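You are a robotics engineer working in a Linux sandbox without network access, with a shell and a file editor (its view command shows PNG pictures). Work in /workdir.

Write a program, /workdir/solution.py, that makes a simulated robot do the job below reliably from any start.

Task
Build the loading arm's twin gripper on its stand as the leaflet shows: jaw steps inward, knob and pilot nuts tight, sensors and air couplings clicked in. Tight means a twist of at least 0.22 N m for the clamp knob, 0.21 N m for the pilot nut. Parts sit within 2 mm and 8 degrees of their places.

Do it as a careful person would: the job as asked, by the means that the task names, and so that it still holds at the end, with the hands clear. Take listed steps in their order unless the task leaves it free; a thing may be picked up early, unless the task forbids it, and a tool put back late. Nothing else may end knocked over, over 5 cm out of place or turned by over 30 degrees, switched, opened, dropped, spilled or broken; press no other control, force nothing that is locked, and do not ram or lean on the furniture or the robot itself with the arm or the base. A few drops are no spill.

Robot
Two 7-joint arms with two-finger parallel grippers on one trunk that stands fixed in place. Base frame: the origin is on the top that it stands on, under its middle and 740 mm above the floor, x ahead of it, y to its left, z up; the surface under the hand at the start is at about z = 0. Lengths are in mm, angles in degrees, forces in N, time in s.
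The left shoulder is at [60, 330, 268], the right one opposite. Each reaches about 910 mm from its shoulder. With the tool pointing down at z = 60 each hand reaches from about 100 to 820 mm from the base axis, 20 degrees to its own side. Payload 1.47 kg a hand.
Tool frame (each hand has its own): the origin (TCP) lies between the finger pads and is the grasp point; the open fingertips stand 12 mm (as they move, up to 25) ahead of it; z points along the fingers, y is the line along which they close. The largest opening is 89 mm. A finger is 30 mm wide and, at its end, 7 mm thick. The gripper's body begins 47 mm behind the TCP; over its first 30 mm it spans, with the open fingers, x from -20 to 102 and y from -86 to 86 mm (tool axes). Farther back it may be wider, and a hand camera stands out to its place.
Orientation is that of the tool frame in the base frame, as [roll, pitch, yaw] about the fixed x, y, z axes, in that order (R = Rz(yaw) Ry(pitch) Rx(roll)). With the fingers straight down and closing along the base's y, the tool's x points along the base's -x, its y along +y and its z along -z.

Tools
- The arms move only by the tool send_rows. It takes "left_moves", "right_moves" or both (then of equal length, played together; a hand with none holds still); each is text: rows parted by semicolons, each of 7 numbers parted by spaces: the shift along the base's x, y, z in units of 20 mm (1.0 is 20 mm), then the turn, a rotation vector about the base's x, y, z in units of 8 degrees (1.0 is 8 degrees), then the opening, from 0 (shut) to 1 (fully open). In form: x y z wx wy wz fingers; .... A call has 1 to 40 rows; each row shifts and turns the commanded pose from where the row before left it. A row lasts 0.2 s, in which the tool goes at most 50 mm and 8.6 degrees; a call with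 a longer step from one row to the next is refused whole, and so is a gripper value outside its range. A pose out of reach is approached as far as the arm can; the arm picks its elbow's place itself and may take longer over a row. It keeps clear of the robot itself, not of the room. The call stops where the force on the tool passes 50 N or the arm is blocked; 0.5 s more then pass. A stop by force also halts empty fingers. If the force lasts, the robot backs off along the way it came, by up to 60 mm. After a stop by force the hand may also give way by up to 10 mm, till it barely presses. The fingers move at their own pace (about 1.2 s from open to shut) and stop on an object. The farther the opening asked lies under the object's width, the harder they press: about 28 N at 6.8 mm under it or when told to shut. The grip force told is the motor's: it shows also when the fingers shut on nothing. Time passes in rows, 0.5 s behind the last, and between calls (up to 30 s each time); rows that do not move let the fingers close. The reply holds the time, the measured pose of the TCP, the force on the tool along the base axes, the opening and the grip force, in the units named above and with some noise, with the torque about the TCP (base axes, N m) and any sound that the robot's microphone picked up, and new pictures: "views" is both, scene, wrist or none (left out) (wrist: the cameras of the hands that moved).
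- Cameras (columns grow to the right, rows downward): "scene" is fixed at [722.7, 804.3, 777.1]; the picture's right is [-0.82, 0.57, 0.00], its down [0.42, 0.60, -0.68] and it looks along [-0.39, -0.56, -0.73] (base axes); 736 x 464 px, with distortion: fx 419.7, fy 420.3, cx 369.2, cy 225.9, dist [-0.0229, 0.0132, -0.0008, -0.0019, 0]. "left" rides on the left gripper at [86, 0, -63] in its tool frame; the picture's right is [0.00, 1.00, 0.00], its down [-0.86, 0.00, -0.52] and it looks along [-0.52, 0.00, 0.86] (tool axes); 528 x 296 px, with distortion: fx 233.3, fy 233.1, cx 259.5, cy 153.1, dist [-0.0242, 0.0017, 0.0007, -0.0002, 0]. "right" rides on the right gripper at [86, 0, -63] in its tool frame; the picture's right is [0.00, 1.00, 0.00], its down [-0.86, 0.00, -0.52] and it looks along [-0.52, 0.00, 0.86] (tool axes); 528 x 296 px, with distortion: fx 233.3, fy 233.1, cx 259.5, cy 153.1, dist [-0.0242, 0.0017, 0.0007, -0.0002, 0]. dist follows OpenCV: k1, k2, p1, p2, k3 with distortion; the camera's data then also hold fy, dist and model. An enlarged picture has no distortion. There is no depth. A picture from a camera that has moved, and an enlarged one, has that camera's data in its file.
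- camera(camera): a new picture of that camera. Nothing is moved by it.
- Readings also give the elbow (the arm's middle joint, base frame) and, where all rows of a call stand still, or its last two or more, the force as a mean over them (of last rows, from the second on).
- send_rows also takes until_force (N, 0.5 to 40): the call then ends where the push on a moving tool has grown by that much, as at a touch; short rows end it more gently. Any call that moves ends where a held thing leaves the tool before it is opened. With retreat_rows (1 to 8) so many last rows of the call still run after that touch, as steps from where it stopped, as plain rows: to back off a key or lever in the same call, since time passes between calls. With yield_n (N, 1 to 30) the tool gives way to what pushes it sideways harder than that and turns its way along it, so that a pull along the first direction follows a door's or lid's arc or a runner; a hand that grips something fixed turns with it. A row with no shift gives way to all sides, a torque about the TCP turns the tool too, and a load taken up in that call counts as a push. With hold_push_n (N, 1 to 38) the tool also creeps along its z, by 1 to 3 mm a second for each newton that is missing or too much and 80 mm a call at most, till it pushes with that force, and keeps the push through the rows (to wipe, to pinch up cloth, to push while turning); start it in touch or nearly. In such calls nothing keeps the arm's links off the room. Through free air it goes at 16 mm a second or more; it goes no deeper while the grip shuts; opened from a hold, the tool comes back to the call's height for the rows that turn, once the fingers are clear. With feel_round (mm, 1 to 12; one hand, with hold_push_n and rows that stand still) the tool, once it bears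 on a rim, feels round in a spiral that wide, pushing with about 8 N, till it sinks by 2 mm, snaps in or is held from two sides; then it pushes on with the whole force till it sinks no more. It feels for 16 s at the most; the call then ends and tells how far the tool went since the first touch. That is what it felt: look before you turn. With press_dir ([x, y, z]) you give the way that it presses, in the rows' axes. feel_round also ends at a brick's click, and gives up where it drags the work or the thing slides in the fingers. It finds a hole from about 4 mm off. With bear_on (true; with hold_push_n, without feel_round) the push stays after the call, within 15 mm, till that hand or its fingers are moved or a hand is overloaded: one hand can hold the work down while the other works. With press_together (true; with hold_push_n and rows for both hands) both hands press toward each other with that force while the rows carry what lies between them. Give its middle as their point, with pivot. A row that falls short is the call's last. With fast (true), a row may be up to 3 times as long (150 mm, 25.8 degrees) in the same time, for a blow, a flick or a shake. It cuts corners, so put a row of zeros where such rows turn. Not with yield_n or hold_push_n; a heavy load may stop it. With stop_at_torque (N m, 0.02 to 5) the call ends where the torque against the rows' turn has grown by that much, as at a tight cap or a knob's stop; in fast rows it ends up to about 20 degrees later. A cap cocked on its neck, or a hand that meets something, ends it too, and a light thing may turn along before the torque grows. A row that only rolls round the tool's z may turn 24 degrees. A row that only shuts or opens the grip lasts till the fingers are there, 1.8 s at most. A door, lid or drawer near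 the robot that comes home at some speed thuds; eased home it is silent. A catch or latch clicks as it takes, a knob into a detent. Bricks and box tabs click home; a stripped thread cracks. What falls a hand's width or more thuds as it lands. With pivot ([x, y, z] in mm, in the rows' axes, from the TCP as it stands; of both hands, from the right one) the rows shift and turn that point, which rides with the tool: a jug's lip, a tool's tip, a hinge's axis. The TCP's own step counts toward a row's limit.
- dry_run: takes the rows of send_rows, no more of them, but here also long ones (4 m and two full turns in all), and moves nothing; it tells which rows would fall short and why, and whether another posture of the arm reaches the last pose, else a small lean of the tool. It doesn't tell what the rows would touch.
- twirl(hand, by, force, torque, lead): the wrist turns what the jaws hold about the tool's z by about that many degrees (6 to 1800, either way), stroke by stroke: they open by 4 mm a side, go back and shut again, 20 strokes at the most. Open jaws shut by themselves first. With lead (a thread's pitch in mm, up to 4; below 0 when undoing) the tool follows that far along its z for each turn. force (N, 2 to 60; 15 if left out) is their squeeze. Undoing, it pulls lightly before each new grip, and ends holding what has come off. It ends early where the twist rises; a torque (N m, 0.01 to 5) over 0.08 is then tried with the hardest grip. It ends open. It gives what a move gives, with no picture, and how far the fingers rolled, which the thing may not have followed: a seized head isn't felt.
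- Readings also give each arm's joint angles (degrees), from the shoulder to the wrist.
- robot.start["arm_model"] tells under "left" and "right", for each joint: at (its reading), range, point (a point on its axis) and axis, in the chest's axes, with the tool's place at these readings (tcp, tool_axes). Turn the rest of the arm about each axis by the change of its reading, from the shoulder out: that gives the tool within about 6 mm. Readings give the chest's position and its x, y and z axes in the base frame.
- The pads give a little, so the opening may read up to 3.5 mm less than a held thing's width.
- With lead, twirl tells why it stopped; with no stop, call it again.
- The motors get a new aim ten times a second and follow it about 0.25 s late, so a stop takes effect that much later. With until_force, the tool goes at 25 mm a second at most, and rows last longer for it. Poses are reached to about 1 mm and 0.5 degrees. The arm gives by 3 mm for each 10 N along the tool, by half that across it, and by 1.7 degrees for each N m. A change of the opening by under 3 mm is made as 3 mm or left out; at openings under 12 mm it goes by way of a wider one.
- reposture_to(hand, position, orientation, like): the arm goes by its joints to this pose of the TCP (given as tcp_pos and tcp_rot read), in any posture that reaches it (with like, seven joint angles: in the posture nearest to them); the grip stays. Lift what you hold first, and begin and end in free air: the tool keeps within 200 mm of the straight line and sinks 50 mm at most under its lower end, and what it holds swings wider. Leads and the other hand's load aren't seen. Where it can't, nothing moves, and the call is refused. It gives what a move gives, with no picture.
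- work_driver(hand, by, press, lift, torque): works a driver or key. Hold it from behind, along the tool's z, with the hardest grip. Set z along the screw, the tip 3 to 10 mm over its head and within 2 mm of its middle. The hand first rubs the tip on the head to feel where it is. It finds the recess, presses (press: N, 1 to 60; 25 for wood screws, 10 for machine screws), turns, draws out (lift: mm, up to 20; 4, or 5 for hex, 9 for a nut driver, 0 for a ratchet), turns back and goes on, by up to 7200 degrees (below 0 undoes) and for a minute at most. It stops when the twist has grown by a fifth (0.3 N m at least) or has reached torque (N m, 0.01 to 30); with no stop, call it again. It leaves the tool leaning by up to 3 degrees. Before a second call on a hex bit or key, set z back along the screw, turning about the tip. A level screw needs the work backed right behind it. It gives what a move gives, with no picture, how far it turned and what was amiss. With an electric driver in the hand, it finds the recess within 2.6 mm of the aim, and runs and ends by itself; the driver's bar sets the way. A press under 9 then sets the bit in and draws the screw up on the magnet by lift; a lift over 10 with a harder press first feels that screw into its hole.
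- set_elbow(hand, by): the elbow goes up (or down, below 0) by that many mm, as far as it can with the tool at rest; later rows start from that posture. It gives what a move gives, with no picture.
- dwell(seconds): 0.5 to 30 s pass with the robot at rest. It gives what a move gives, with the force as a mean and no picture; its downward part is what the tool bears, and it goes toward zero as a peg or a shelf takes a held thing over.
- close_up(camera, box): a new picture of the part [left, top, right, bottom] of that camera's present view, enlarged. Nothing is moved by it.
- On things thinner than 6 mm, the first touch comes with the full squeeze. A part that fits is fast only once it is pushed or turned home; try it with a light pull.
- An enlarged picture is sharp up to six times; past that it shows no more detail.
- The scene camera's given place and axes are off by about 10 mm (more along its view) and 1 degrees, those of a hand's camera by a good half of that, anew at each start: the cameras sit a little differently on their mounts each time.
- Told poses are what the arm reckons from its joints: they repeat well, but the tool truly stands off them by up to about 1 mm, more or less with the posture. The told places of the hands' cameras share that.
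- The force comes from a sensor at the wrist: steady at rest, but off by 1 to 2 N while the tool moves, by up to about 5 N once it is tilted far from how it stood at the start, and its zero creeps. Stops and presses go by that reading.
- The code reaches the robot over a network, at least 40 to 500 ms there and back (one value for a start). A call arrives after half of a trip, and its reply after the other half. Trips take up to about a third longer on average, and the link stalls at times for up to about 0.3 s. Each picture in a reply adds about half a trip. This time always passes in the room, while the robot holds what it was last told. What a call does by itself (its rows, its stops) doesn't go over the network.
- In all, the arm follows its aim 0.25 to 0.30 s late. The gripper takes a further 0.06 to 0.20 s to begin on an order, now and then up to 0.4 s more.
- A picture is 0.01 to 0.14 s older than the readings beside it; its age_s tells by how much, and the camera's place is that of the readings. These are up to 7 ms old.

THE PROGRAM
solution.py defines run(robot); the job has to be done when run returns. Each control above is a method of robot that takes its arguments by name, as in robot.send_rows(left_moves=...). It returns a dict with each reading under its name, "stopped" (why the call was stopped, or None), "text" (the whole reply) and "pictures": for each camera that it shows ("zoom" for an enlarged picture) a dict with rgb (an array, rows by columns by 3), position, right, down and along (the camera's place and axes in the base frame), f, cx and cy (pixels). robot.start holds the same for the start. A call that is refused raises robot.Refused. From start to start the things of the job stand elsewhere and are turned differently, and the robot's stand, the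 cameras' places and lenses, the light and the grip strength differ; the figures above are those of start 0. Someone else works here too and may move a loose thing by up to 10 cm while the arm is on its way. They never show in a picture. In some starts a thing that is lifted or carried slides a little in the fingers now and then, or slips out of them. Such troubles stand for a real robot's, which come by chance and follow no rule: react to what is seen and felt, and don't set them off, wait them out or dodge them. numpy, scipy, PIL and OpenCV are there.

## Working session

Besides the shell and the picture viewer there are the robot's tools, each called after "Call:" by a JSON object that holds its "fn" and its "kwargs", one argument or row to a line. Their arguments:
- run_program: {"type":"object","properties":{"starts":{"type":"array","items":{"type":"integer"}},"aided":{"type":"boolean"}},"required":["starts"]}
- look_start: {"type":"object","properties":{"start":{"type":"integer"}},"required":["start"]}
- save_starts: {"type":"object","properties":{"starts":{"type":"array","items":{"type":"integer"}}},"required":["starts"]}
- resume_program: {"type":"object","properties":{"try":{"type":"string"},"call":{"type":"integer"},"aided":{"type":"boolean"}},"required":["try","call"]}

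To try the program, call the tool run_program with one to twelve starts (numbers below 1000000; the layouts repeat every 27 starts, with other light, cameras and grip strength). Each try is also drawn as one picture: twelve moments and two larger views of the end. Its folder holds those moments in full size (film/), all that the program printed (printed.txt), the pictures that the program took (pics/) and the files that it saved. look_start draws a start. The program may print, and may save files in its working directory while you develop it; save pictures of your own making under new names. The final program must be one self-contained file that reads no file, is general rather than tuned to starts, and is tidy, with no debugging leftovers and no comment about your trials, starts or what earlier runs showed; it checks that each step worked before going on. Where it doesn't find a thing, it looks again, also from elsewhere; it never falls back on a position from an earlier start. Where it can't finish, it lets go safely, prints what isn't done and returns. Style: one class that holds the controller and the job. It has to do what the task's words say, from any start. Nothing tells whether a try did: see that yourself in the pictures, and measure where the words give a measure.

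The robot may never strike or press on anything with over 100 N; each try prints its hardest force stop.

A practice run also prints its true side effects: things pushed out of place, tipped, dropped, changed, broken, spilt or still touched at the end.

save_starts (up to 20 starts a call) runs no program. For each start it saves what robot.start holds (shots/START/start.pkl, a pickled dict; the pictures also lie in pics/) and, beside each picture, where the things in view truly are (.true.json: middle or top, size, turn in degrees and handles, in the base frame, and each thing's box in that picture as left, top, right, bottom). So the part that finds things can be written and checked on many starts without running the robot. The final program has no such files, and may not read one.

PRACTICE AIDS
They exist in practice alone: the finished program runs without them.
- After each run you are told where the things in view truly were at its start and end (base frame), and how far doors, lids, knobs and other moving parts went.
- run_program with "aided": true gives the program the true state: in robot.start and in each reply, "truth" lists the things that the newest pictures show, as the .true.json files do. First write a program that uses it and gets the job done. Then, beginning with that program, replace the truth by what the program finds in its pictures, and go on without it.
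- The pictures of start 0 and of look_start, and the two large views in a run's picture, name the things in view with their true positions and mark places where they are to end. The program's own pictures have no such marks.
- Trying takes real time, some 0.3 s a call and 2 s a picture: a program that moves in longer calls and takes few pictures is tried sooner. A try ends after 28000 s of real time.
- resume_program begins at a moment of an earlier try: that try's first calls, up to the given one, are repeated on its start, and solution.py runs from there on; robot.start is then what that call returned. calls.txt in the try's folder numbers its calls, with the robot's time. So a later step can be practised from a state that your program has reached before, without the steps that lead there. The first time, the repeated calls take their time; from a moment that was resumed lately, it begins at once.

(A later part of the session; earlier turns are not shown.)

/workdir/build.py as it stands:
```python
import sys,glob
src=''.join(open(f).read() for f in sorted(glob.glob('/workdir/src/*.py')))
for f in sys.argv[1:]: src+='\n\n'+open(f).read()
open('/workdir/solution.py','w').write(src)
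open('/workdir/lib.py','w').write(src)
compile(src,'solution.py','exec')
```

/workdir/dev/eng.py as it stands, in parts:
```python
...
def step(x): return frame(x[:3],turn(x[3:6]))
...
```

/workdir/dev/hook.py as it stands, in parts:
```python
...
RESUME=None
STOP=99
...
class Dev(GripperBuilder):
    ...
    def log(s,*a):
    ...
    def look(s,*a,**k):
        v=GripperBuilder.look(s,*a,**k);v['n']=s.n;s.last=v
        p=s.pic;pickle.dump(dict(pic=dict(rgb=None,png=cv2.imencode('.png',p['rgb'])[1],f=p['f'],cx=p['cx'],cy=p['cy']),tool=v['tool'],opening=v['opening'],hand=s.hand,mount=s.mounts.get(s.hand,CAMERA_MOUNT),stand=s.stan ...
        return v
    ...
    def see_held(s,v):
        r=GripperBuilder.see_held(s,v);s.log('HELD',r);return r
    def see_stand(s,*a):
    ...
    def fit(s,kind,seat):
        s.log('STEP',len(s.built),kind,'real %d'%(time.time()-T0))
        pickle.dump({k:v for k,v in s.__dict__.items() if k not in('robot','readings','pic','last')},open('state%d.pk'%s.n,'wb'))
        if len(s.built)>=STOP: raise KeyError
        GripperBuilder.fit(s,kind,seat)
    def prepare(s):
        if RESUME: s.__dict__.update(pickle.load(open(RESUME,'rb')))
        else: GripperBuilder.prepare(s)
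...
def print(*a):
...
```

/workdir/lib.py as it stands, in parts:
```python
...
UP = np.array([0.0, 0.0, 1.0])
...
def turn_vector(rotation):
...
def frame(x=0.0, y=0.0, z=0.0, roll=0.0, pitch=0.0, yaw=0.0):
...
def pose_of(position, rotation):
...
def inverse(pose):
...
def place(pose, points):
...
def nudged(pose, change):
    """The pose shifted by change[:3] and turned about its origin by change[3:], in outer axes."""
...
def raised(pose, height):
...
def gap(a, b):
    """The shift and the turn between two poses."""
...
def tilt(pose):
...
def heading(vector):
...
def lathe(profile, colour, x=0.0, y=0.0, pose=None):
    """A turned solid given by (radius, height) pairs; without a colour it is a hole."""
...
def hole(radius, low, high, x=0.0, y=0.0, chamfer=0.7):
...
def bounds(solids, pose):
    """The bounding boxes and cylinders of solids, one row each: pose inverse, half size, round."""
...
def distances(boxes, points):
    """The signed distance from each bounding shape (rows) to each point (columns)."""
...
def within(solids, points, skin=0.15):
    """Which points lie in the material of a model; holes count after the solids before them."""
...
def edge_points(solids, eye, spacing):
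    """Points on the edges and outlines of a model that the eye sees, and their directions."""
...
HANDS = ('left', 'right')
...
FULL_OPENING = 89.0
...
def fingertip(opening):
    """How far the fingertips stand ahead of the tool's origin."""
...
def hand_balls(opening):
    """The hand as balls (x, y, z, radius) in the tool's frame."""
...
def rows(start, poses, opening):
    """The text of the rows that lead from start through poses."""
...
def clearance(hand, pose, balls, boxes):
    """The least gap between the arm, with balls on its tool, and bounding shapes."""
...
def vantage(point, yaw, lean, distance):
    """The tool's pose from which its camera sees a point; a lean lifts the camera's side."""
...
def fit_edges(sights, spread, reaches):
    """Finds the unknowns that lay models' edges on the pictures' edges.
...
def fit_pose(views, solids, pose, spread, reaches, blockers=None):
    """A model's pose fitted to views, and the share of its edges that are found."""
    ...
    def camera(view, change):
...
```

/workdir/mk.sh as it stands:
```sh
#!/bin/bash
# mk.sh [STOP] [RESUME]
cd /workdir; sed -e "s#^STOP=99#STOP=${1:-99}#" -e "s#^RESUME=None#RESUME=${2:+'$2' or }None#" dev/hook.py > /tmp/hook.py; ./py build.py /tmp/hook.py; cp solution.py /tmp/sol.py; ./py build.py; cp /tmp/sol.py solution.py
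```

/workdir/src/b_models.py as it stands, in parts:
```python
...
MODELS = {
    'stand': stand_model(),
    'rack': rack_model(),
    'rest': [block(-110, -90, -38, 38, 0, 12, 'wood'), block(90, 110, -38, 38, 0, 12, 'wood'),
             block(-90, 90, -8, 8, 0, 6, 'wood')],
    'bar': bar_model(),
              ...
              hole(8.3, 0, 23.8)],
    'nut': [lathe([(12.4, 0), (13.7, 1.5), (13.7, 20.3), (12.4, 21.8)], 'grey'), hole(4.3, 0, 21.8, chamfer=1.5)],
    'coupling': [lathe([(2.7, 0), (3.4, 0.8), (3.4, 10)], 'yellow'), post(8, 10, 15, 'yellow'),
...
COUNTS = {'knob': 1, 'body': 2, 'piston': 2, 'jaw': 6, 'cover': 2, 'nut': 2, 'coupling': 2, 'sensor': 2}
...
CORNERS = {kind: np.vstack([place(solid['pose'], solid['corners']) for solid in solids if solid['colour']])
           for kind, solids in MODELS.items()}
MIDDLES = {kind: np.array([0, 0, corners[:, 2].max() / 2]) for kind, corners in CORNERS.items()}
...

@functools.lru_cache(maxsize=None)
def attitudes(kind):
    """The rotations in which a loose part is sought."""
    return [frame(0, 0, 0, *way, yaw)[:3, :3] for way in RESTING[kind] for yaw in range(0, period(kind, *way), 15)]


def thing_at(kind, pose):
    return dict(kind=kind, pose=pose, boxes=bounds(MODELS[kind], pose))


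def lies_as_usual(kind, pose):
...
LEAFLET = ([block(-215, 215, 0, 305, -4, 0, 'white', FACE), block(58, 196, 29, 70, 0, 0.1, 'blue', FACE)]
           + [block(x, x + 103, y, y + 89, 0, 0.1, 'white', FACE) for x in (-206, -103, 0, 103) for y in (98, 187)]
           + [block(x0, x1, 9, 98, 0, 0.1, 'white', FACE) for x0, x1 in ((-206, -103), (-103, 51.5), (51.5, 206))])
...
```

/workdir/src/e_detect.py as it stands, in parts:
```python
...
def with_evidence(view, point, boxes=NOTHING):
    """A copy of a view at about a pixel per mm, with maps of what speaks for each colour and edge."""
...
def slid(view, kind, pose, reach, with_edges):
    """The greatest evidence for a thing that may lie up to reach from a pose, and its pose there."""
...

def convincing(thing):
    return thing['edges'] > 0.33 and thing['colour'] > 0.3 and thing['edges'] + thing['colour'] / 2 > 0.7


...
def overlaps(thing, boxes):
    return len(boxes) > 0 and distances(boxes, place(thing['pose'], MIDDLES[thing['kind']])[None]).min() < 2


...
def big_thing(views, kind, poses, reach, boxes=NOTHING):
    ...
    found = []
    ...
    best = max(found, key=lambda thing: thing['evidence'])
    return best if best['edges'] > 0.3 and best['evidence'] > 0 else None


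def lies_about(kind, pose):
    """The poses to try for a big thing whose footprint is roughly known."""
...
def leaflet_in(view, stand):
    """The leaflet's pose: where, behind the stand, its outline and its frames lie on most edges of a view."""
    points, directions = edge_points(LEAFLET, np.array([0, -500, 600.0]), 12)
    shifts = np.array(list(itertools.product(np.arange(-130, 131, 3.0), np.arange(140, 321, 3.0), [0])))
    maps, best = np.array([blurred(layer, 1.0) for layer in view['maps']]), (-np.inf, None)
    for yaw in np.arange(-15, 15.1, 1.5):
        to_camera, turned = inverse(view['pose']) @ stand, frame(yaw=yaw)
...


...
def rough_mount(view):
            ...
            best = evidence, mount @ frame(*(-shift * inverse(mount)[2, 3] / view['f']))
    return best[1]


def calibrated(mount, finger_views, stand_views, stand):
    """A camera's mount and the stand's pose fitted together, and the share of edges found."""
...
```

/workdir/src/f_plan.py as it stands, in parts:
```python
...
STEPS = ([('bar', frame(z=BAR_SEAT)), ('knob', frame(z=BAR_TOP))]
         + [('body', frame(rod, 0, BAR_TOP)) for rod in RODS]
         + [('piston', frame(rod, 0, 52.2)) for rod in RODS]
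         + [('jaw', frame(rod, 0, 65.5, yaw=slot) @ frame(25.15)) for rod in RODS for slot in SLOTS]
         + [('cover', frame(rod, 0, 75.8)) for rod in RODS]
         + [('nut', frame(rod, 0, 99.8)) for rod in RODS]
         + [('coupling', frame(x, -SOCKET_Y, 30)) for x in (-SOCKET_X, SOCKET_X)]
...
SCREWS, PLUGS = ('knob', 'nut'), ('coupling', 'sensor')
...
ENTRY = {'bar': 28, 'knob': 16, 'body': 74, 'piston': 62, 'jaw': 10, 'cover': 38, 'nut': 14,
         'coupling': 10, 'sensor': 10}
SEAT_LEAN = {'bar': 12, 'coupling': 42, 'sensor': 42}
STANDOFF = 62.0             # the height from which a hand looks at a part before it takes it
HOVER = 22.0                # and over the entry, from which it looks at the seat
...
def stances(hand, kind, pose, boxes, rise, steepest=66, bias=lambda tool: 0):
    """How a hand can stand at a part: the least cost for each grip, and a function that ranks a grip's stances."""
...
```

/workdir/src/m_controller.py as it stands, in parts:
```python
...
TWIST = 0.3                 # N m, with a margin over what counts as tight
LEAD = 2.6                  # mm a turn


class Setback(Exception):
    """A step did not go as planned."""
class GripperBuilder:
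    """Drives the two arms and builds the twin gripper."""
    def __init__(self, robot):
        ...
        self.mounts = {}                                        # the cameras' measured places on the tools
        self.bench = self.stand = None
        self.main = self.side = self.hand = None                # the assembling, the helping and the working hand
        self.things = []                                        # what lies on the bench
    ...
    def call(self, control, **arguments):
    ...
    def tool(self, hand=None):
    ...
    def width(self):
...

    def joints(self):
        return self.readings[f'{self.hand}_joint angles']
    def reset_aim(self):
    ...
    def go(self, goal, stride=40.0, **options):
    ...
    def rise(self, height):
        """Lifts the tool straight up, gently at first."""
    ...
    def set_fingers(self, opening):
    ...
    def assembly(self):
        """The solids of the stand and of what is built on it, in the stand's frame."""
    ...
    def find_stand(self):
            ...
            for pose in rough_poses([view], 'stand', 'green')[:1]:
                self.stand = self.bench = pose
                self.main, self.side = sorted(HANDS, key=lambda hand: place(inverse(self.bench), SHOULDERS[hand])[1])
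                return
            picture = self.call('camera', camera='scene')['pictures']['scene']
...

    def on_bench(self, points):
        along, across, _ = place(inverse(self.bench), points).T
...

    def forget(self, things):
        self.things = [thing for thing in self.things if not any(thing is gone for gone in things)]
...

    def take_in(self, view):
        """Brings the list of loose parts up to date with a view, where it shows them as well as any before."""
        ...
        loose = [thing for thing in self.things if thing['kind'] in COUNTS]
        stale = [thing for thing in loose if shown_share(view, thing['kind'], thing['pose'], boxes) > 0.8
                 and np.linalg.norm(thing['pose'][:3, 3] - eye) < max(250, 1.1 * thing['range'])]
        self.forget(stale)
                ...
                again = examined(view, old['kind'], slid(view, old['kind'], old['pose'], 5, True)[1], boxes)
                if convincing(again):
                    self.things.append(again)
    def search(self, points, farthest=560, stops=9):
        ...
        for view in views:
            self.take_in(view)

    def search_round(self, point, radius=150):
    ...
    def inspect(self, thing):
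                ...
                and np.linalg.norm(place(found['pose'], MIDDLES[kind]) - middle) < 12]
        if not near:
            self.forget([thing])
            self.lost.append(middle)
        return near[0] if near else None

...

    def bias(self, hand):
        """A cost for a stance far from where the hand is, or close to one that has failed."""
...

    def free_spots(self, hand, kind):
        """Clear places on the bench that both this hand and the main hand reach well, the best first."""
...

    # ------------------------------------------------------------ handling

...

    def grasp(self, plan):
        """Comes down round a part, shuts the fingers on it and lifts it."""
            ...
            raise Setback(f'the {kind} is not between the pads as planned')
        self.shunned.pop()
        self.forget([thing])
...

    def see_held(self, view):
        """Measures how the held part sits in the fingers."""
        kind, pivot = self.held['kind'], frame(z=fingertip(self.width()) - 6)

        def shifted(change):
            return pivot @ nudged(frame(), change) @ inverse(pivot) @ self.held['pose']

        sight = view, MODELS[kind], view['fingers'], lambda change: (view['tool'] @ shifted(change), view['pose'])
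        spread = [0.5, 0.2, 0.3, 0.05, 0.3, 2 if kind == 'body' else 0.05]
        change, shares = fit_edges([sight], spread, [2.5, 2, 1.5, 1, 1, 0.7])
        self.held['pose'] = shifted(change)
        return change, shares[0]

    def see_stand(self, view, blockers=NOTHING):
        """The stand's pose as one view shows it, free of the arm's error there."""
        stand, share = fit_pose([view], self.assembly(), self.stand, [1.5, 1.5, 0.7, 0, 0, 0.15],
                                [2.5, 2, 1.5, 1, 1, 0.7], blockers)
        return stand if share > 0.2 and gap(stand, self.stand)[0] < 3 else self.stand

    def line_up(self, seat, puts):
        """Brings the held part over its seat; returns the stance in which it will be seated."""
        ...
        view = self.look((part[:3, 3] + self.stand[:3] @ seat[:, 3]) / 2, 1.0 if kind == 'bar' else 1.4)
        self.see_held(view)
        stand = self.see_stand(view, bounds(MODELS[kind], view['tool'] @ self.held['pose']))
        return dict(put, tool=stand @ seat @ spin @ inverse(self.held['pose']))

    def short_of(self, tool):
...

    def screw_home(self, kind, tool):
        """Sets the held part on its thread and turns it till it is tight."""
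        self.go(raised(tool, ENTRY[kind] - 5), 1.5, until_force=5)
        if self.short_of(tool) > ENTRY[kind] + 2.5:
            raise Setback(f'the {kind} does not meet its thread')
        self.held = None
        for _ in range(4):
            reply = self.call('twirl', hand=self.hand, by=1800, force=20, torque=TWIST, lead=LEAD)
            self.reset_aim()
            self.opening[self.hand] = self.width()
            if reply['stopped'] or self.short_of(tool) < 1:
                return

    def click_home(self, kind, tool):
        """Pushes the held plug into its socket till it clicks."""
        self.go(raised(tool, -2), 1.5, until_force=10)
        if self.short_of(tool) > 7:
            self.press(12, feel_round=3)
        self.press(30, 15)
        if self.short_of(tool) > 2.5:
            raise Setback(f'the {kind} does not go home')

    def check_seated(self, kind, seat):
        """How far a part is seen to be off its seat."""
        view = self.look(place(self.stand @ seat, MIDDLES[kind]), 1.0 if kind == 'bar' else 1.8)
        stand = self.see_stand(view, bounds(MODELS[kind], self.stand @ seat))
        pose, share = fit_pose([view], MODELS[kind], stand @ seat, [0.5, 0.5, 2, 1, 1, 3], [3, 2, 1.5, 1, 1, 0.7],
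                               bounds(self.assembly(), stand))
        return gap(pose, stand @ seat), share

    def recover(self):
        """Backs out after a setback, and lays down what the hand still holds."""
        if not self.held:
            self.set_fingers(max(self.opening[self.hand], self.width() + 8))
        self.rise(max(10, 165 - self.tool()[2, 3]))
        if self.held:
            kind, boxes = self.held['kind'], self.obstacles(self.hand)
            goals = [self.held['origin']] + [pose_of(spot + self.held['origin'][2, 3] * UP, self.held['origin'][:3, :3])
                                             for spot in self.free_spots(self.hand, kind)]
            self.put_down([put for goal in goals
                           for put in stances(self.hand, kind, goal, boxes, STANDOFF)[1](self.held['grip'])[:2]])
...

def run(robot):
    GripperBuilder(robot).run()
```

```bash
cd /workdir; grep -h "twirl" runs/009_start1/log.txt runs/008_start0/log.txt | cut -c1-420 | head -8
```

```text
243 734  . twirl 1 {'by': 1800, 'force': 20, 'torque': 0.3, 'lead': 2.6} [ 307.4 -137.9  141. ] F [-0.3, -0.1, -0.1] w 41.6 J3 52 J7 175 ['fingers rolled: 1110.0', 'strokes: 7']
244 797  . twirl 1 {'by': 1800, 'force': 20, 'torque': 0.3, 'lead': 2.6} [ 307.5 -137.4  137. ] F [-0.2, -0.4, 0.0] w 41.6 J3 54 J7 175 ['fingers rolled: 900.0', 'strokes: 6']
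245 842  . twirl 1 {'by': 1800, 'force': 20, 'torque': 0.3, 'lead': 2.6} [ 307.  -137.2  135.9] F [-0.1, -0.3, -0.4] w 41.6 J3 23 J7 33 ['fingers rolled: 362.0', 'strokes: 5', 'stopped: the twist at the wrist rose to the torque asked for']
89 294  . twirl 1 {'by': 1800, 'force': 20, 'torque': 0.3, 'lead': 2.6} [367.8 198.   87.6] F [-0.2, 0.3, 0.2] T [-0.05, -0.05, 0.0] w 53.2 J3 -7 J7 -154 ['fingers rolled: 1050.0', 'strokes: 7']
90 358  . twirl 1 {'by': 1800, 'force': 20, 'torque': 0.3, 'lead': 2.6} [367.4 198.6  84.3] F [-0.3, 0.5, 0.2] T [-0.08, -0.06, 0.01] w 52.0 J3 -7 J7 -156 ['fingers rolled: 900.0', 'strokes: 6']
91 405  . twirl 1 {'by': 1800, 'force': 20, 'torque': 0.3, 'lead': 2.6} [367.8 198.   82.8] F [-0.4, 0.6, 0.2] T [-0.1, -0.09, 0.01] w 52.0 J3 10 J7 0 ['fingers rolled: 363.0', 'strokes: 5', 'stopped: the twist at the wrist rose to the torque asked for']
```

```bash
cd /workdir; python - <<'E'
def sub(path,pairs):
    s=open(path).read()
    for a,b in pairs:
        assert s.count(a)==1,(s.count(a),a)
        s=s.replace(a,b)
    open(path,'w').write(s)
def between(path,a,b,new):
    s=open(path).read();i=s.index(a);j=s.index(b,i) if b else len(s)
    open(path,'w').write(s[:i]+new+s[j:])

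sub('src/b_models.py',[("lathe([(12.4, 0), (13.7, 1.5), (13.7, 20.3), (12.4, 21.8)], 'grey'), hole(4.3, 0, 21.8, chamfer=1.5)","lathe([(12.5, 0), (14, 1.5), (14, 20.5), (12.5, 22)], 'grey'), hole(4.3, 0, 22, chamfer=1.5)"),
('''@functools.lru_cache(maxsize=None)
def attitudes''','''@functools.lru_cache(maxsize=None)
def filling(kind):
    """Points that fill a part's material evenly."""
    axes = (np.arange(low + 1, high, 4) for low, high in zip(CORNERS[kind].min(0), CORNERS[kind].max(0)))
    points = np.array(list(itertools.product(*axes)))
    return points[within(MODELS[kind], points)]


@functools.lru_cache(maxsize=None)
def attitudes''')])
sub('src/e_detect.py',[("    return len(boxes) > 0 and distances(boxes, place(thing['pose'], MIDDLES[thing['kind']])[None]).min() < 2",
"    return (distances(boxes, place(thing['pose'], filling(thing['kind']))) < 0).any(0).mean() > 0.15"),
('''def convincing(thing):
    return thing['edges'] > 0.33 and thing['colour'] > 0.3 and thing['edges'] + thing['colour'] / 2 > 0.7
''','''def convincing(thing, expected=False):
    """Whether a fit shows a real part; where one is expected, it may be as pale as the bench."""
    colour = thing['colour'] + 0.4 * expected
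    return thing['edges'] > 0.33 and colour > 0.3 and thing['edges'] + colour / 2 > 0.7
'''),
("    return best\n\n\ndef in_sight","    return best[1]\n\n\ndef in_sight"),
("edge_points(LEAFLET, np.array([0, -500, 600.0]), 12)","edge_points(LEAFLET, np.array([0, -500, 600.0]), 20)"),
("np.arange(-130, 131, 3.0), np.arange(140, 321, 3.0)","np.arange(-130, 131, 3.0), np.arange(150, 301, 3.0)"),
("np.arange(-15, 15.1, 1.5)","np.arange(-21, 21.1, 1.5)"),
])
P='src/m_controller.py'
sub(P,[("self.bench = self.stand = None","self.bench = self.stand = self.leaflet = None"),
("self.main = self.side = self.hand = None                # the assembling, the helping and the working hand",
 "self.main, self.side = HANDS                            # the assembling and the helping hand\n        self.hand = self.main                                   # the hand that is at work"),
('''    def joints(self):''','''    def force(self):
        return np.array(self.readings[f'{self.hand}_contact_force'])

    def joints(self):'''),
("                self.stand = self.bench = pose\n","                self.stand = self.bench = pose\n                self.leaflet = pose @ frame(y=190)\n"),
('''    def on_bench(self''','''    def find_leaflet(self):
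        """Measures where the leaflet stands, which the arms must keep clear of."""
        middle, facing = place(self.bench, [0, 260, 110]), heading(self.bench[:, 1])
        for turned in (150, -150, 180, 120, -120, 90, -90):
            if self.travel([vantage(middle, facing + turned, lean, 400) for lean in (-20, -10, 0)], FULL_OPENING):
                view = self.look()
                rough = leaflet_in(with_evidence(view, middle), self.bench)
                pose, share = fit_pose([view], LEAFLET, rough, [6, 6, 0, 0, 0, 2], [6, 4, 4, 3, 2, 2])
                if share > 0.36:
                    self.leaflet = pose
                    return
        raise Setback('the leaflet is not in sight')

    def on_bench(self'''),
("def take_in(self, view):","def take_in(self, view, shown=0.8):"),
("thing['pose'], boxes) > 0.8\n","thing['pose'], boxes) > shown\n"),
("if convincing(again):","if convincing(again, expected=True):"),
("            self.take_in(view)\n        near","            self.take_in(view, 0.6)\n        near"),
('''        if not near:
            self.forget([thing])
            self.lost.append(middle)
''','''        if not near:
            self.lost.append(middle)
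'''),
('''    def forget(self, things):''','''    def missing(self):
        """The kinds of thing of which fewer are accounted for than there are."""
        wanted = dict(COUNTS, bar=1, rest=int(bool(self.built)))
        found = [thing['kind'] for thing in self.things] + [kind for kind, _ in self.built]
        return [kind for kind, count in wanted.items() if found.count(kind) < count]

    def forget(self, things):'''),
])
between(P,"    def bias(self, hand):","    def free_spots",'''    def bias(self, hand, eager=True):
        """A cost for a stance close to one that has failed and, if eager, for one far from where the hand is."""
        def cost(tool):
            shift, angle = gap(raised(tool, STANDOFF), self.aim[hand])
            likeness = [gap(tool, failed) for who, failed in self.shunned if who == hand]
            return (eager * (min(shift, 60) / 10 + shift / 100 + min(angle, 30) / 10)
                    + sum(8 + 25 * np.exp(-(turned / 40) ** 2) for away, turned in likeness if away < 40))
        return cost

    def takes(self, hand, thing):
        return stances(hand, thing['kind'], thing['pose'], self.obstacles(hand, thing), STANDOFF, bias=self.bias(hand))

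    def seatings(self, kind, seat):
        return stances(self.main, kind, self.stand @ seat, self.obstacles(self.main), ENTRY[kind] + HOVER,
                       SEAT_LEAN.get(kind, 1), self.bias(self.main, eager=False))

''')
between(P,"    # ------------------------------------------------------------ handling","    def grasp(self",'''    def choose(self, kind, seat):
        """A plan for getting a part; while there is none, either hand searches the bench."""
        for hand, farthest in itertools.product((self.main, self.side), (560, 440)):
            while self.lost and self.missing():
                self.search_round(self.lost.pop())
            self.lost.clear()
            plan = self.plan_for(kind, seat) or self.plan_room(kind)
            if plan:
                return plan
            self.use(hand)
            self.search(self.bench_points(40), farthest)
        raise Setback(f'no {kind} is found that can be taken')

    # ------------------------------------------------------------ handling

    def approach(self, plan):
        """Brings a hand over a part and suits the plan to how it is seen to lie; returns the plan, or None."""
        self.use(plan['hand'])
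        for _ in range(3):
            over = raised(plan['take']['tool'], STANDOFF)
            there = self.travel([over], FULL_OPENING) or self.travel([over], plan['take']['opening'])
            thing = there and self.inspect(plan['thing'])
            takes = thing and self.takes(self.hand, thing)[1](plan['grip'])
            if not takes:
                break
            plan = dict(plan, thing=thing, take=takes[0])
            if np.less(gap(raised(takes[0]['tool'], STANDOFF), self.tool()), (15, 25)).all():
                return plan
        self.shunned.append((self.hand, plan['take']['tool']))
        return None

    def fetch(self, kind, seat):
        """Gets a part into the main hand, held so that it can go to its seat; returns the stances there."""
        for _ in range(10):
            plan = self.approach(self.choose(kind, seat))
            if plan:
                self.grasp(plan)
                if plan['goal'] is None:
                    return plan['puts']
                self.put_down(plan['puts'])
        raise Setback(f'no {kind} can be got')

''')
between(P,"    def see_held(self","    def see_stand",'''    def see_held(self, view):
        """Measures how the held part sits in the fingers; tells whether it has slid."""
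        kind, pivot = self.held['kind'], frame(z=fingertip(self.width()) - 6)

        def fitted(start, spread):
            def shifted(change):
                return pivot @ nudged(frame(), start + change) @ inverse(pivot) @ self.held['pose']

            sight = view, MODELS[kind], view['fingers'], lambda change: (view['tool'] @ shifted(change), view['pose'])
            change, shares = fit_edges([sight], spread + [2 if kind == 'body' else 0.05], [2.5, 2, 1.5, 1, 1, 0.7])
            return shares[0], shifted(change)

        kept = fitted(np.zeros(6), [0.5, 0.2, 0.3, 0.05, 0.3])
        slid_ = max((fitted(np.array([x, 0, z, 0, turned, 0]), [2, 0.2, 2, 0.05, 4])
                     for x in (-4, 0, 4) for z in (0, 4, 8) for turned in (-9, 0, 9)), key=lambda fit: fit[0])
        has_slid = slid_[0] > 1.15 * kept[0] + 0.03
        self.held['pose'] = (slid_ if has_slid else kept)[1]
        return has_slid

''')
sub(P,[('''        self.see_held(view)
''','''        has_slid = self.see_held(view)
'''),
('''        return dict(put, tool=stand @ seat @ spin @ inverse(self.held['pose']))
''','''        tool = stand @ seat @ spin @ inverse(self.held['pose'])
        if has_slid:
            off_axis = np.hypot(*self.held['pose'][:2, 3]) > 1.5 or tilt(tool) < 178
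            room = clearance(self.hand, tool, hand_balls(round(self.width()) + 4), self.obstacles(self.hand))
            if room < 0 or kind in SCREWS and off_axis:
                raise Setback(f'the {kind} has slid in the fingers')
        return dict(put, tool=tool)
''')])
between(P,"    def screw_home(self","def run(robot)",'''    def screw_home(self, kind, tool):
        """Sets the held part on its thread and turns it till it is tight."""
        self.go(raised(tool, ENTRY[kind] - 5), 1.5, until_force=5)
        if self.short_of(tool) > ENTRY[kind] + 2.5:
            raise Setback(f'the {kind} does not meet its thread')
        self.held = None
        for _ in range(5):
            stopped = self.call('twirl', hand=self.hand, by=1800, force=20, torque=TWIST, lead=LEAD)['stopped']
            self.reset_aim()
            self.opening[self.hand] = self.width()
            if stopped and 'torque asked' in stopped:
                return
        raise Setback(f'the {kind} does not get tight')

    def push_straight(self, force):
        """Pushes down ever harder, making up for the arm's give to the side; tells whether something snapped in."""
        hand, start, rest, drift, snapped = self.hand, self.tool(), self.force(), np.zeros(3), False
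        for _ in range(10):
            moves = rows(frame(), [frame(*-drift[:2], -3.5)] * 4, self.opening[hand])
            reply = self.call('send_rows', views='none', **{f'{hand}_moves': moves})
            load, snapped = self.force() - rest, 'snap' in reply['text']
            if snapped or reply['stopped'] or load[2] > force:
                break
            drift = drift / 2 + self.tool()[:3, 3] - start[:3, 3] - ARM_GIVE * load
        self.reset_aim()
        return snapped

    def click_home(self, kind, tool):
        """Pushes the held plug into its socket till it snaps in; without a snap, a light pull tries it."""
        self.go(raised(tool, -2), 1.5, until_force=8)
        for _ in range(2):
            if self.short_of(tool) > 7.3:
                self.press(12, feel_round=3)
        if self.short_of(tool) > 7.3:
            raise Setback(f'the {kind} does not find its socket')
        held, self.held = self.held, None
        for height in (5, 2, 0):
            if self.push_straight(33):
                return
            self.set_fingers(held['width'] + 6)
            self.go(raised(tool, height))
            self.set_fingers(0)
        if self.go(raised(self.aim[self.hand], 9), 1, until_force=6):
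            self.held = held
            raise Setback(f'the {kind} does not click in')

    def check_seated(self, kind, seat):
        """Whether a part is seen on its seat."""
        view = self.look(place(self.stand @ seat, MIDDLES[kind]), 1.0 if kind == 'bar' else 1.8)
        stand = self.see_stand(view, bounds(MODELS[kind], self.stand @ seat))
        fits = [fit_pose([view], MODELS[kind], stand @ raised(seat, height), [0.5, 0.5, 1, 1, 1, 3],
                         [2, 1.5, 1, 1, 0.7], bounds(self.assembly(), stand)) for height in (0, 3, 6, 9)]
        return [(round(share, 2), np.round(gap(pose, stand @ seat), 1).tolist()) for pose, share in fits]

    def recover(self):
        """Backs out after a setback, and lays down what the hand still holds."""
        if not self.held:
            self.set_fingers(min(max(self.opening[self.hand], self.width() + 8), FULL_OPENING))
        self.rise(max(10, 165 - self.tool()[2, 3]))
        if self.held:
            kind, boxes = self.held['kind'], self.obstacles(self.hand)
            goals = [self.held['origin']] + [pose_of(spot + self.held['origin'][2, 3] * UP, self.held['origin'][:3, :3])
                                             for spot in self.free_spots(self.hand, kind)]
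            self.put_down([put for goal in goals
                           for put in stances(self.hand, kind, goal, boxes, STANDOFF)[1](self.held['grip'])[:2]])

    # ------------------------------------------------------------ the job

    def prepare(self):
        """Finds the stand, the leaflet and the parts."""
        self.find_stand()
        for self.hand in (self.main, self.side):
            self.unwind()
        self.use(self.main)
        self.find_leaflet()
        self.search(self.bench_points(40))

    def fit(self, kind, seat):
        """One step of the leaflet."""
        put = self.line_up(seat, self.fetch(kind, seat))
        origin = self.held['origin']
        self.shunned.append((self.hand, put['tool']))
        self.go(raised(put['tool'], ENTRY[kind] + 6), 8)
        home = self.screw_home if kind in SCREWS else self.click_home if kind in PLUGS else self.slide_home
        home(kind, put['tool'])
        self.let_go(max(put['opening'], self.width()), ENTRY[kind] + HOVER + 10)
        self.check_seated(kind, seat)
        self.built.append((kind, seat))
        self.shunned.clear()
        if kind == 'bar':
            self.lost.append(origin[:3, 3])

    def insist(self, step, *arguments):
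        """Does a step, backing out and beginning it anew after a setback; tells whether it is done."""
        for attempt in range(6):
            try:
                if attempt:
                    self.recover()
                step(*arguments)
                return True
            except Setback as setback:
                print(f'Setback: {setback}.')
        return False

    def leave(self):
        if self.held or len(self.built) < len(STEPS):
            self.recover()
        self.park()

    def run(self):
        try:
            if self.insist(self.prepare):
                for kind, seat in STEPS[len(self.built):]:
                    if not self.insist(self.fit, kind, seat):
                        break
        finally:
            if self.bench is not None:
                self.insist(self.leave)
            undone = [kind for kind, _ in STEPS[len(self.built):]]
            print(f'Not fitted: {", ".join(undone)}.' if undone else 'The twin gripper is built.')


''')
sub(P,[("LEAD = 2.6                  # mm a turn\n","LEAD = 2.6                  # mm a turn\nARM_GIVE = 0.15             # mm for each newton across the tool\n")])
sub('src/f_plan.py',[("frame(rod, 0, 99.8)","frame(rod, 0, 100)")])
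sub('dev/hook.py',[("r=GripperBuilder.see_held(s,v);s.log('HELD',r);return r","""p=s.held['pose'];r=GripperBuilder.see_held(s,v);q=s.held['pose'];pv=frame(z=fingertip(s.width())-6);d=inverse(pv)@q@inverse(p)@pv
        sh=fit_pose([v],MODELS[s.held['kind']],v['tool']@q,[0]*6,[.7])[1]
        s.log('HELD','SLID' if r else '',d[:3,3].round(1),turn_vector(d[:3,:3]).round(1),'%.2f'%sh);return r
    def find_leaflet(s):
        GripperBuilder.find_leaflet(s);r=inverse(s.bench)@s.leaflet;s.log('LEAFLET',r[:2,3].round(),round(heading(r[:,0]),1))"""),
("stand=s.stand,built","stand=s.stand,leaflet=s.leaflet,built"),
("if RESUME: s.__dict__.update(pickle.load(open(RESUME,'rb')))","if RESUME: s.__dict__.update(pickle.load(open(RESUME,'rb')));s.aim={h:s.aim[h] if gap(s.aim[h],s.tool(h))[0]<3 else s.tool(h) for h in HANDS}"),
("        s.log('STEP',len(s.built),kind,'real %d'%(time.time()-T0))","        s.log('STEP',len(s.built),kind,'real %d cpu %d'%(time.time()-T0,time.process_time()))"),
("        if len(s.built)>=STOP: raise KeyError","        if len(s.built)>=STOP: s.bench=None;raise KeyError"),
])
E
./py build.py; cat dev/plan_sim.py dev/fake.py
```

```text
# kinematic run of the whole job with truth in place of vision
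from vw import *
from fake import Fake
import lib,sys,time
class F(Fake):
    def send_rows(s,**k):
        r=Fake.send_rows(s,**k);h=s.b.hand
        if s.r[h+'_width']<1: s.r[h+'_width']=s.w
        s.r['stopped']=None;return dict(s.r)
    def set_elbow(s,hand,by): return s.put(hand)
    def twirl(s,hand,**k): s.T[hand]=raised(s.T[hand],-ENTRY[s.kind]+5);s.r[hand+'_width']=s.w+14;return dict(s.put(hand),stopped='tight')
class B(GripperBuilder):
    def calibrate(s): s.mounts[s.hand]=CAMERA_MOUNT
    def look(s,*a,**k): return dict(tool=s.tool())
    def search(s,p,*a):
        if len(p)>300 and s.built: raise SystemError
    def inspect(s,t): return t
    def see_held(s,v): pass
    def see_stand(s,*a): return s.stand
    def check_seated(s,*a): pass
    def grasp(s,p):
        k=p['thing']['kind'];s.robot.w=grips(k)[p['grip']]['width'];s.robot.kind=k
        lean=180-tilt(p['take']['tool'])
        s.log.append('%s%s%s:%d%s'%(k[:2],'' if p['hand']==s.main else '/S','' if p['goal'] is None else '*',p['cost'],'L%d'%lean if lean>1 else ''))
        GripperBuilder.grasp(s,p)
    def travel(s,g,o=None):
        r=GripperBuilder.travel(s,g,o)
        if not r: s.log.append('!')
        return r
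def world(n):
    r=F(n);b=B(r);r.b=b;b.log=[];b.find_stand();T=truth(n);t=T[0][1]
    yaw=min((-135,-45),key=lambda y:abs(y-heading(b.bench[:,0])))
    S=frame(*t['centre'][:2],yaw=yaw)@frame(0,-140)
    if gap(S,b.bench)[0]>30: S=frame(*b.bench[:2,3],yaw=yaw)
    if n in(0,1,4,8): S=pickle.load(open(f'runs/007_start{n}/cal2.pk','rb'))[1]
    Bp=frame(*t['centre'],yaw=t['yaw'],roll={4:-17,8:-20}.get(n,0))@frame(z=-43)
    b.stand=b.bench=S;b.find_stand=lambda:None
    b.things=[thing_at('bar',Bp),thing_at('rack',S@frame(300,95.5)),thing_at('rest',S@frame(0,140))]
    for k,t in T[1:]: b.things.append(thing_at(k,rested(k,frame(0,0,0,*RESTING[k][0],t['yaw'])[:3,:3],[*t['centre'][:2],0])))
    rng=np.random.default_rng(n)
    for k,c in COUNTS.items():
        while len(b.known(k))<c:
            p=place(S,[rng.uniform(-450,550),rng.uniform(-270,350),0])
            if p[0]>50 and min(np.linalg.norm(p[:2]-s[:2]) for s in SHOULDERS.values())<760 and distances(np.vstack([b.fixtures()]+[t['boxes'] for t in b.things]),p[None]+[0,0,5]).min()>30:
                b.things.append(thing_at(k,rested(k,frame(0,0,0,*RESTING[k][0],rng.uniform(0,360))[:3,:3],p)))
    return b
if __name__=='__main__':
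  for n in map(int,sys.argv[1:]):
    b=world(n);t0=time.time()
    try: b.run()
    except (Setback,SystemError) as e: print('FAIL',e,STEPS[len(b.built)%20][0],[place(inverse(b.stand),t['pose'][:3,3]).round() for t in b.known(STEPS[len(b.built)%20][0])])
    print(n,b.main,'%.0fs cpu %.0fs sim'%(time.time()-t0,b.readings['t']),' '.join(b.log),flush=True)
# kinematic stand-in robot for checking code paths offline
import pickle,numpy as np,lib
from lib import *
class Fake:
    class Refused(Exception):pass
    def __init__(s,n):
        s.start=pickle.load(open(f'/workdir/shots/{n}/start.pkl','rb'));s.r={k:v for k,v in s.start.items() if k!='pictures'}
        s.T={h:frame(*s.r[h+'_tcp_pos'],*s.r[h+'_tcp_rot']) for h in HANDS}
    def put(s,h):
        T=s.T[h];s.r[h+'_tcp_pos']=T[:3,3].round(1).tolist();s.r[h+'_tcp_rot']=Rotation.from_matrix(T[:3,:3]).as_euler('xyz',degrees=True).tolist()
        p=posture(h,T)
        if p: s.r[h+'_joint angles']=p[0].round().tolist();s.r[h+'_elbow']=p[1].tolist()
        return dict(s.r)
    def reposture_to(s,hand,position,orientation,like): s.T[hand]=frame(*position,*orientation);s.r['t']+=3;return s.put(hand)
    def send_rows(s,left_moves=None,right_moves=None,**k):
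        h='left' if left_moves else 'right';R=(left_moves or right_moves).split(';');assert len(R)<=40
        for r in R:
            v=np.array(r.split(),float);assert np.linalg.norm(v[:3])<=2.5 and np.linalg.norm(v[3:6])*8<=8.6,v
            s.T[h]=nudged(s.T[h],v[:6]*[20,20,20,8,8,8]);s.r[h+'_width']=v[6]*89
        s.r['t']+=1+.2*len(R);return s.put(h)
    def close_up(s,camera,box): return dict(pictures=dict(zoom=s.start['pictures'][camera]))
```

```bash
cd /workdir; cat > dev/ed.py <<'E'
def sub(path,pairs):
    path='/workdir/'+path;s=open(path).read()
    for a,b in pairs:
        assert s.count(a)==1,(s.count(a),a)
        s=s.replace(a,b)
    open(path,'w').write(s)
def between(path,a,b,new):
    path='/workdir/'+path;s=open(path).read();i=s.index(a);j=s.index(b,i) if b else len(s)
    open(path,'w').write(s[:i]+new+s[j:])
P='src/m_controller.py'
E
cat > /tmp/e.py <<'E'
from ed import *
between(P,"    def choose(self","    # ------------------------------------------------------------ handling",'''    def choose(self, kind, seat):
        """A plan for getting a part; while there is none, the hands take turns at searching the bench."""
        searches = [(hand, farthest) for farthest in (560, 440) for hand in (self.main, self.side)]
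        while True:
            while self.lost and self.missing():
                self.search_round(self.lost.pop())
            self.lost.clear()
            plan = self.plan_for(kind, seat) or self.plan_room(kind)
            if plan:
                return plan
            if not searches:
                raise Setback(f'no {kind} is found that can be taken')
            hand, farthest = searches.pop(0)
            self.use(hand)
            self.search(self.bench_points(40), farthest)

''')
sub(P,[("        for height in (5, 2, 0):","        for _ in range(2):"),("self.go(raised(tool, height))","self.go(raised(tool, 5))"),("self.shunned.clear()","self.shunned.pop()")])
sub('dev/plan_sim.py',[("stopped='tight'","stopped='torque asked'"),("s.r['stopped']=None;return","s.r['stopped']=None;s.r['text']='snap';return"),
("    def inspect(","    def find_leaflet(s):\n        s.leaflet=s.true_leaflet\n    def inspect("),
("    b.stand=b.bench=S;","    L={6:(-20,250,-2),7:(-55,214,-5.5),9:(0,232,0),10:(60,242,0),11:(-88,200,-2),12:(-21,204,1),16:(-68,222,0)}.get(n,(0,245,0))\n    b.leaflet=b.true_leaflet=S@frame(L[0],L[1],yaw=L[2])\n    b.stand=b.bench=S;")])
E
./py /tmp/e.py; ./py build.py; time ./py dev/plan_sim.py 2
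```

```text
The twin gripper is built.
2 left 67s cpu 693s sim ba:30 kn:12 bo:10 bo:10 pi:21 pi:21 ja:24 ja:26 ja:36 ja:41 ja*:46L10 ja:13 ja*:62L19 ja:13 co:22 co:21 nu:17 nu:19 co:95L63 co*:134L3 co:92L63 se:103L52 se/S*:126L3 se:104L63
real	1m9.010s
user	1m7.514s
sys	0m0.345s
```

```bash
cd /workdir; ./mk.sh; tail -5 solution.py
```

```text
    try: B.run()
    except KeyError:
        if len(B.built)<STOP: TRUE_PRINT(traceback.format_exc()[-900:])
    except Exception: TRUE_PRINT(traceback.format_exc()[-900:])
    TRUE_PRINT('built',len(B.built),'t',B.readings['t'],'real',round(time.time()-T0))
```

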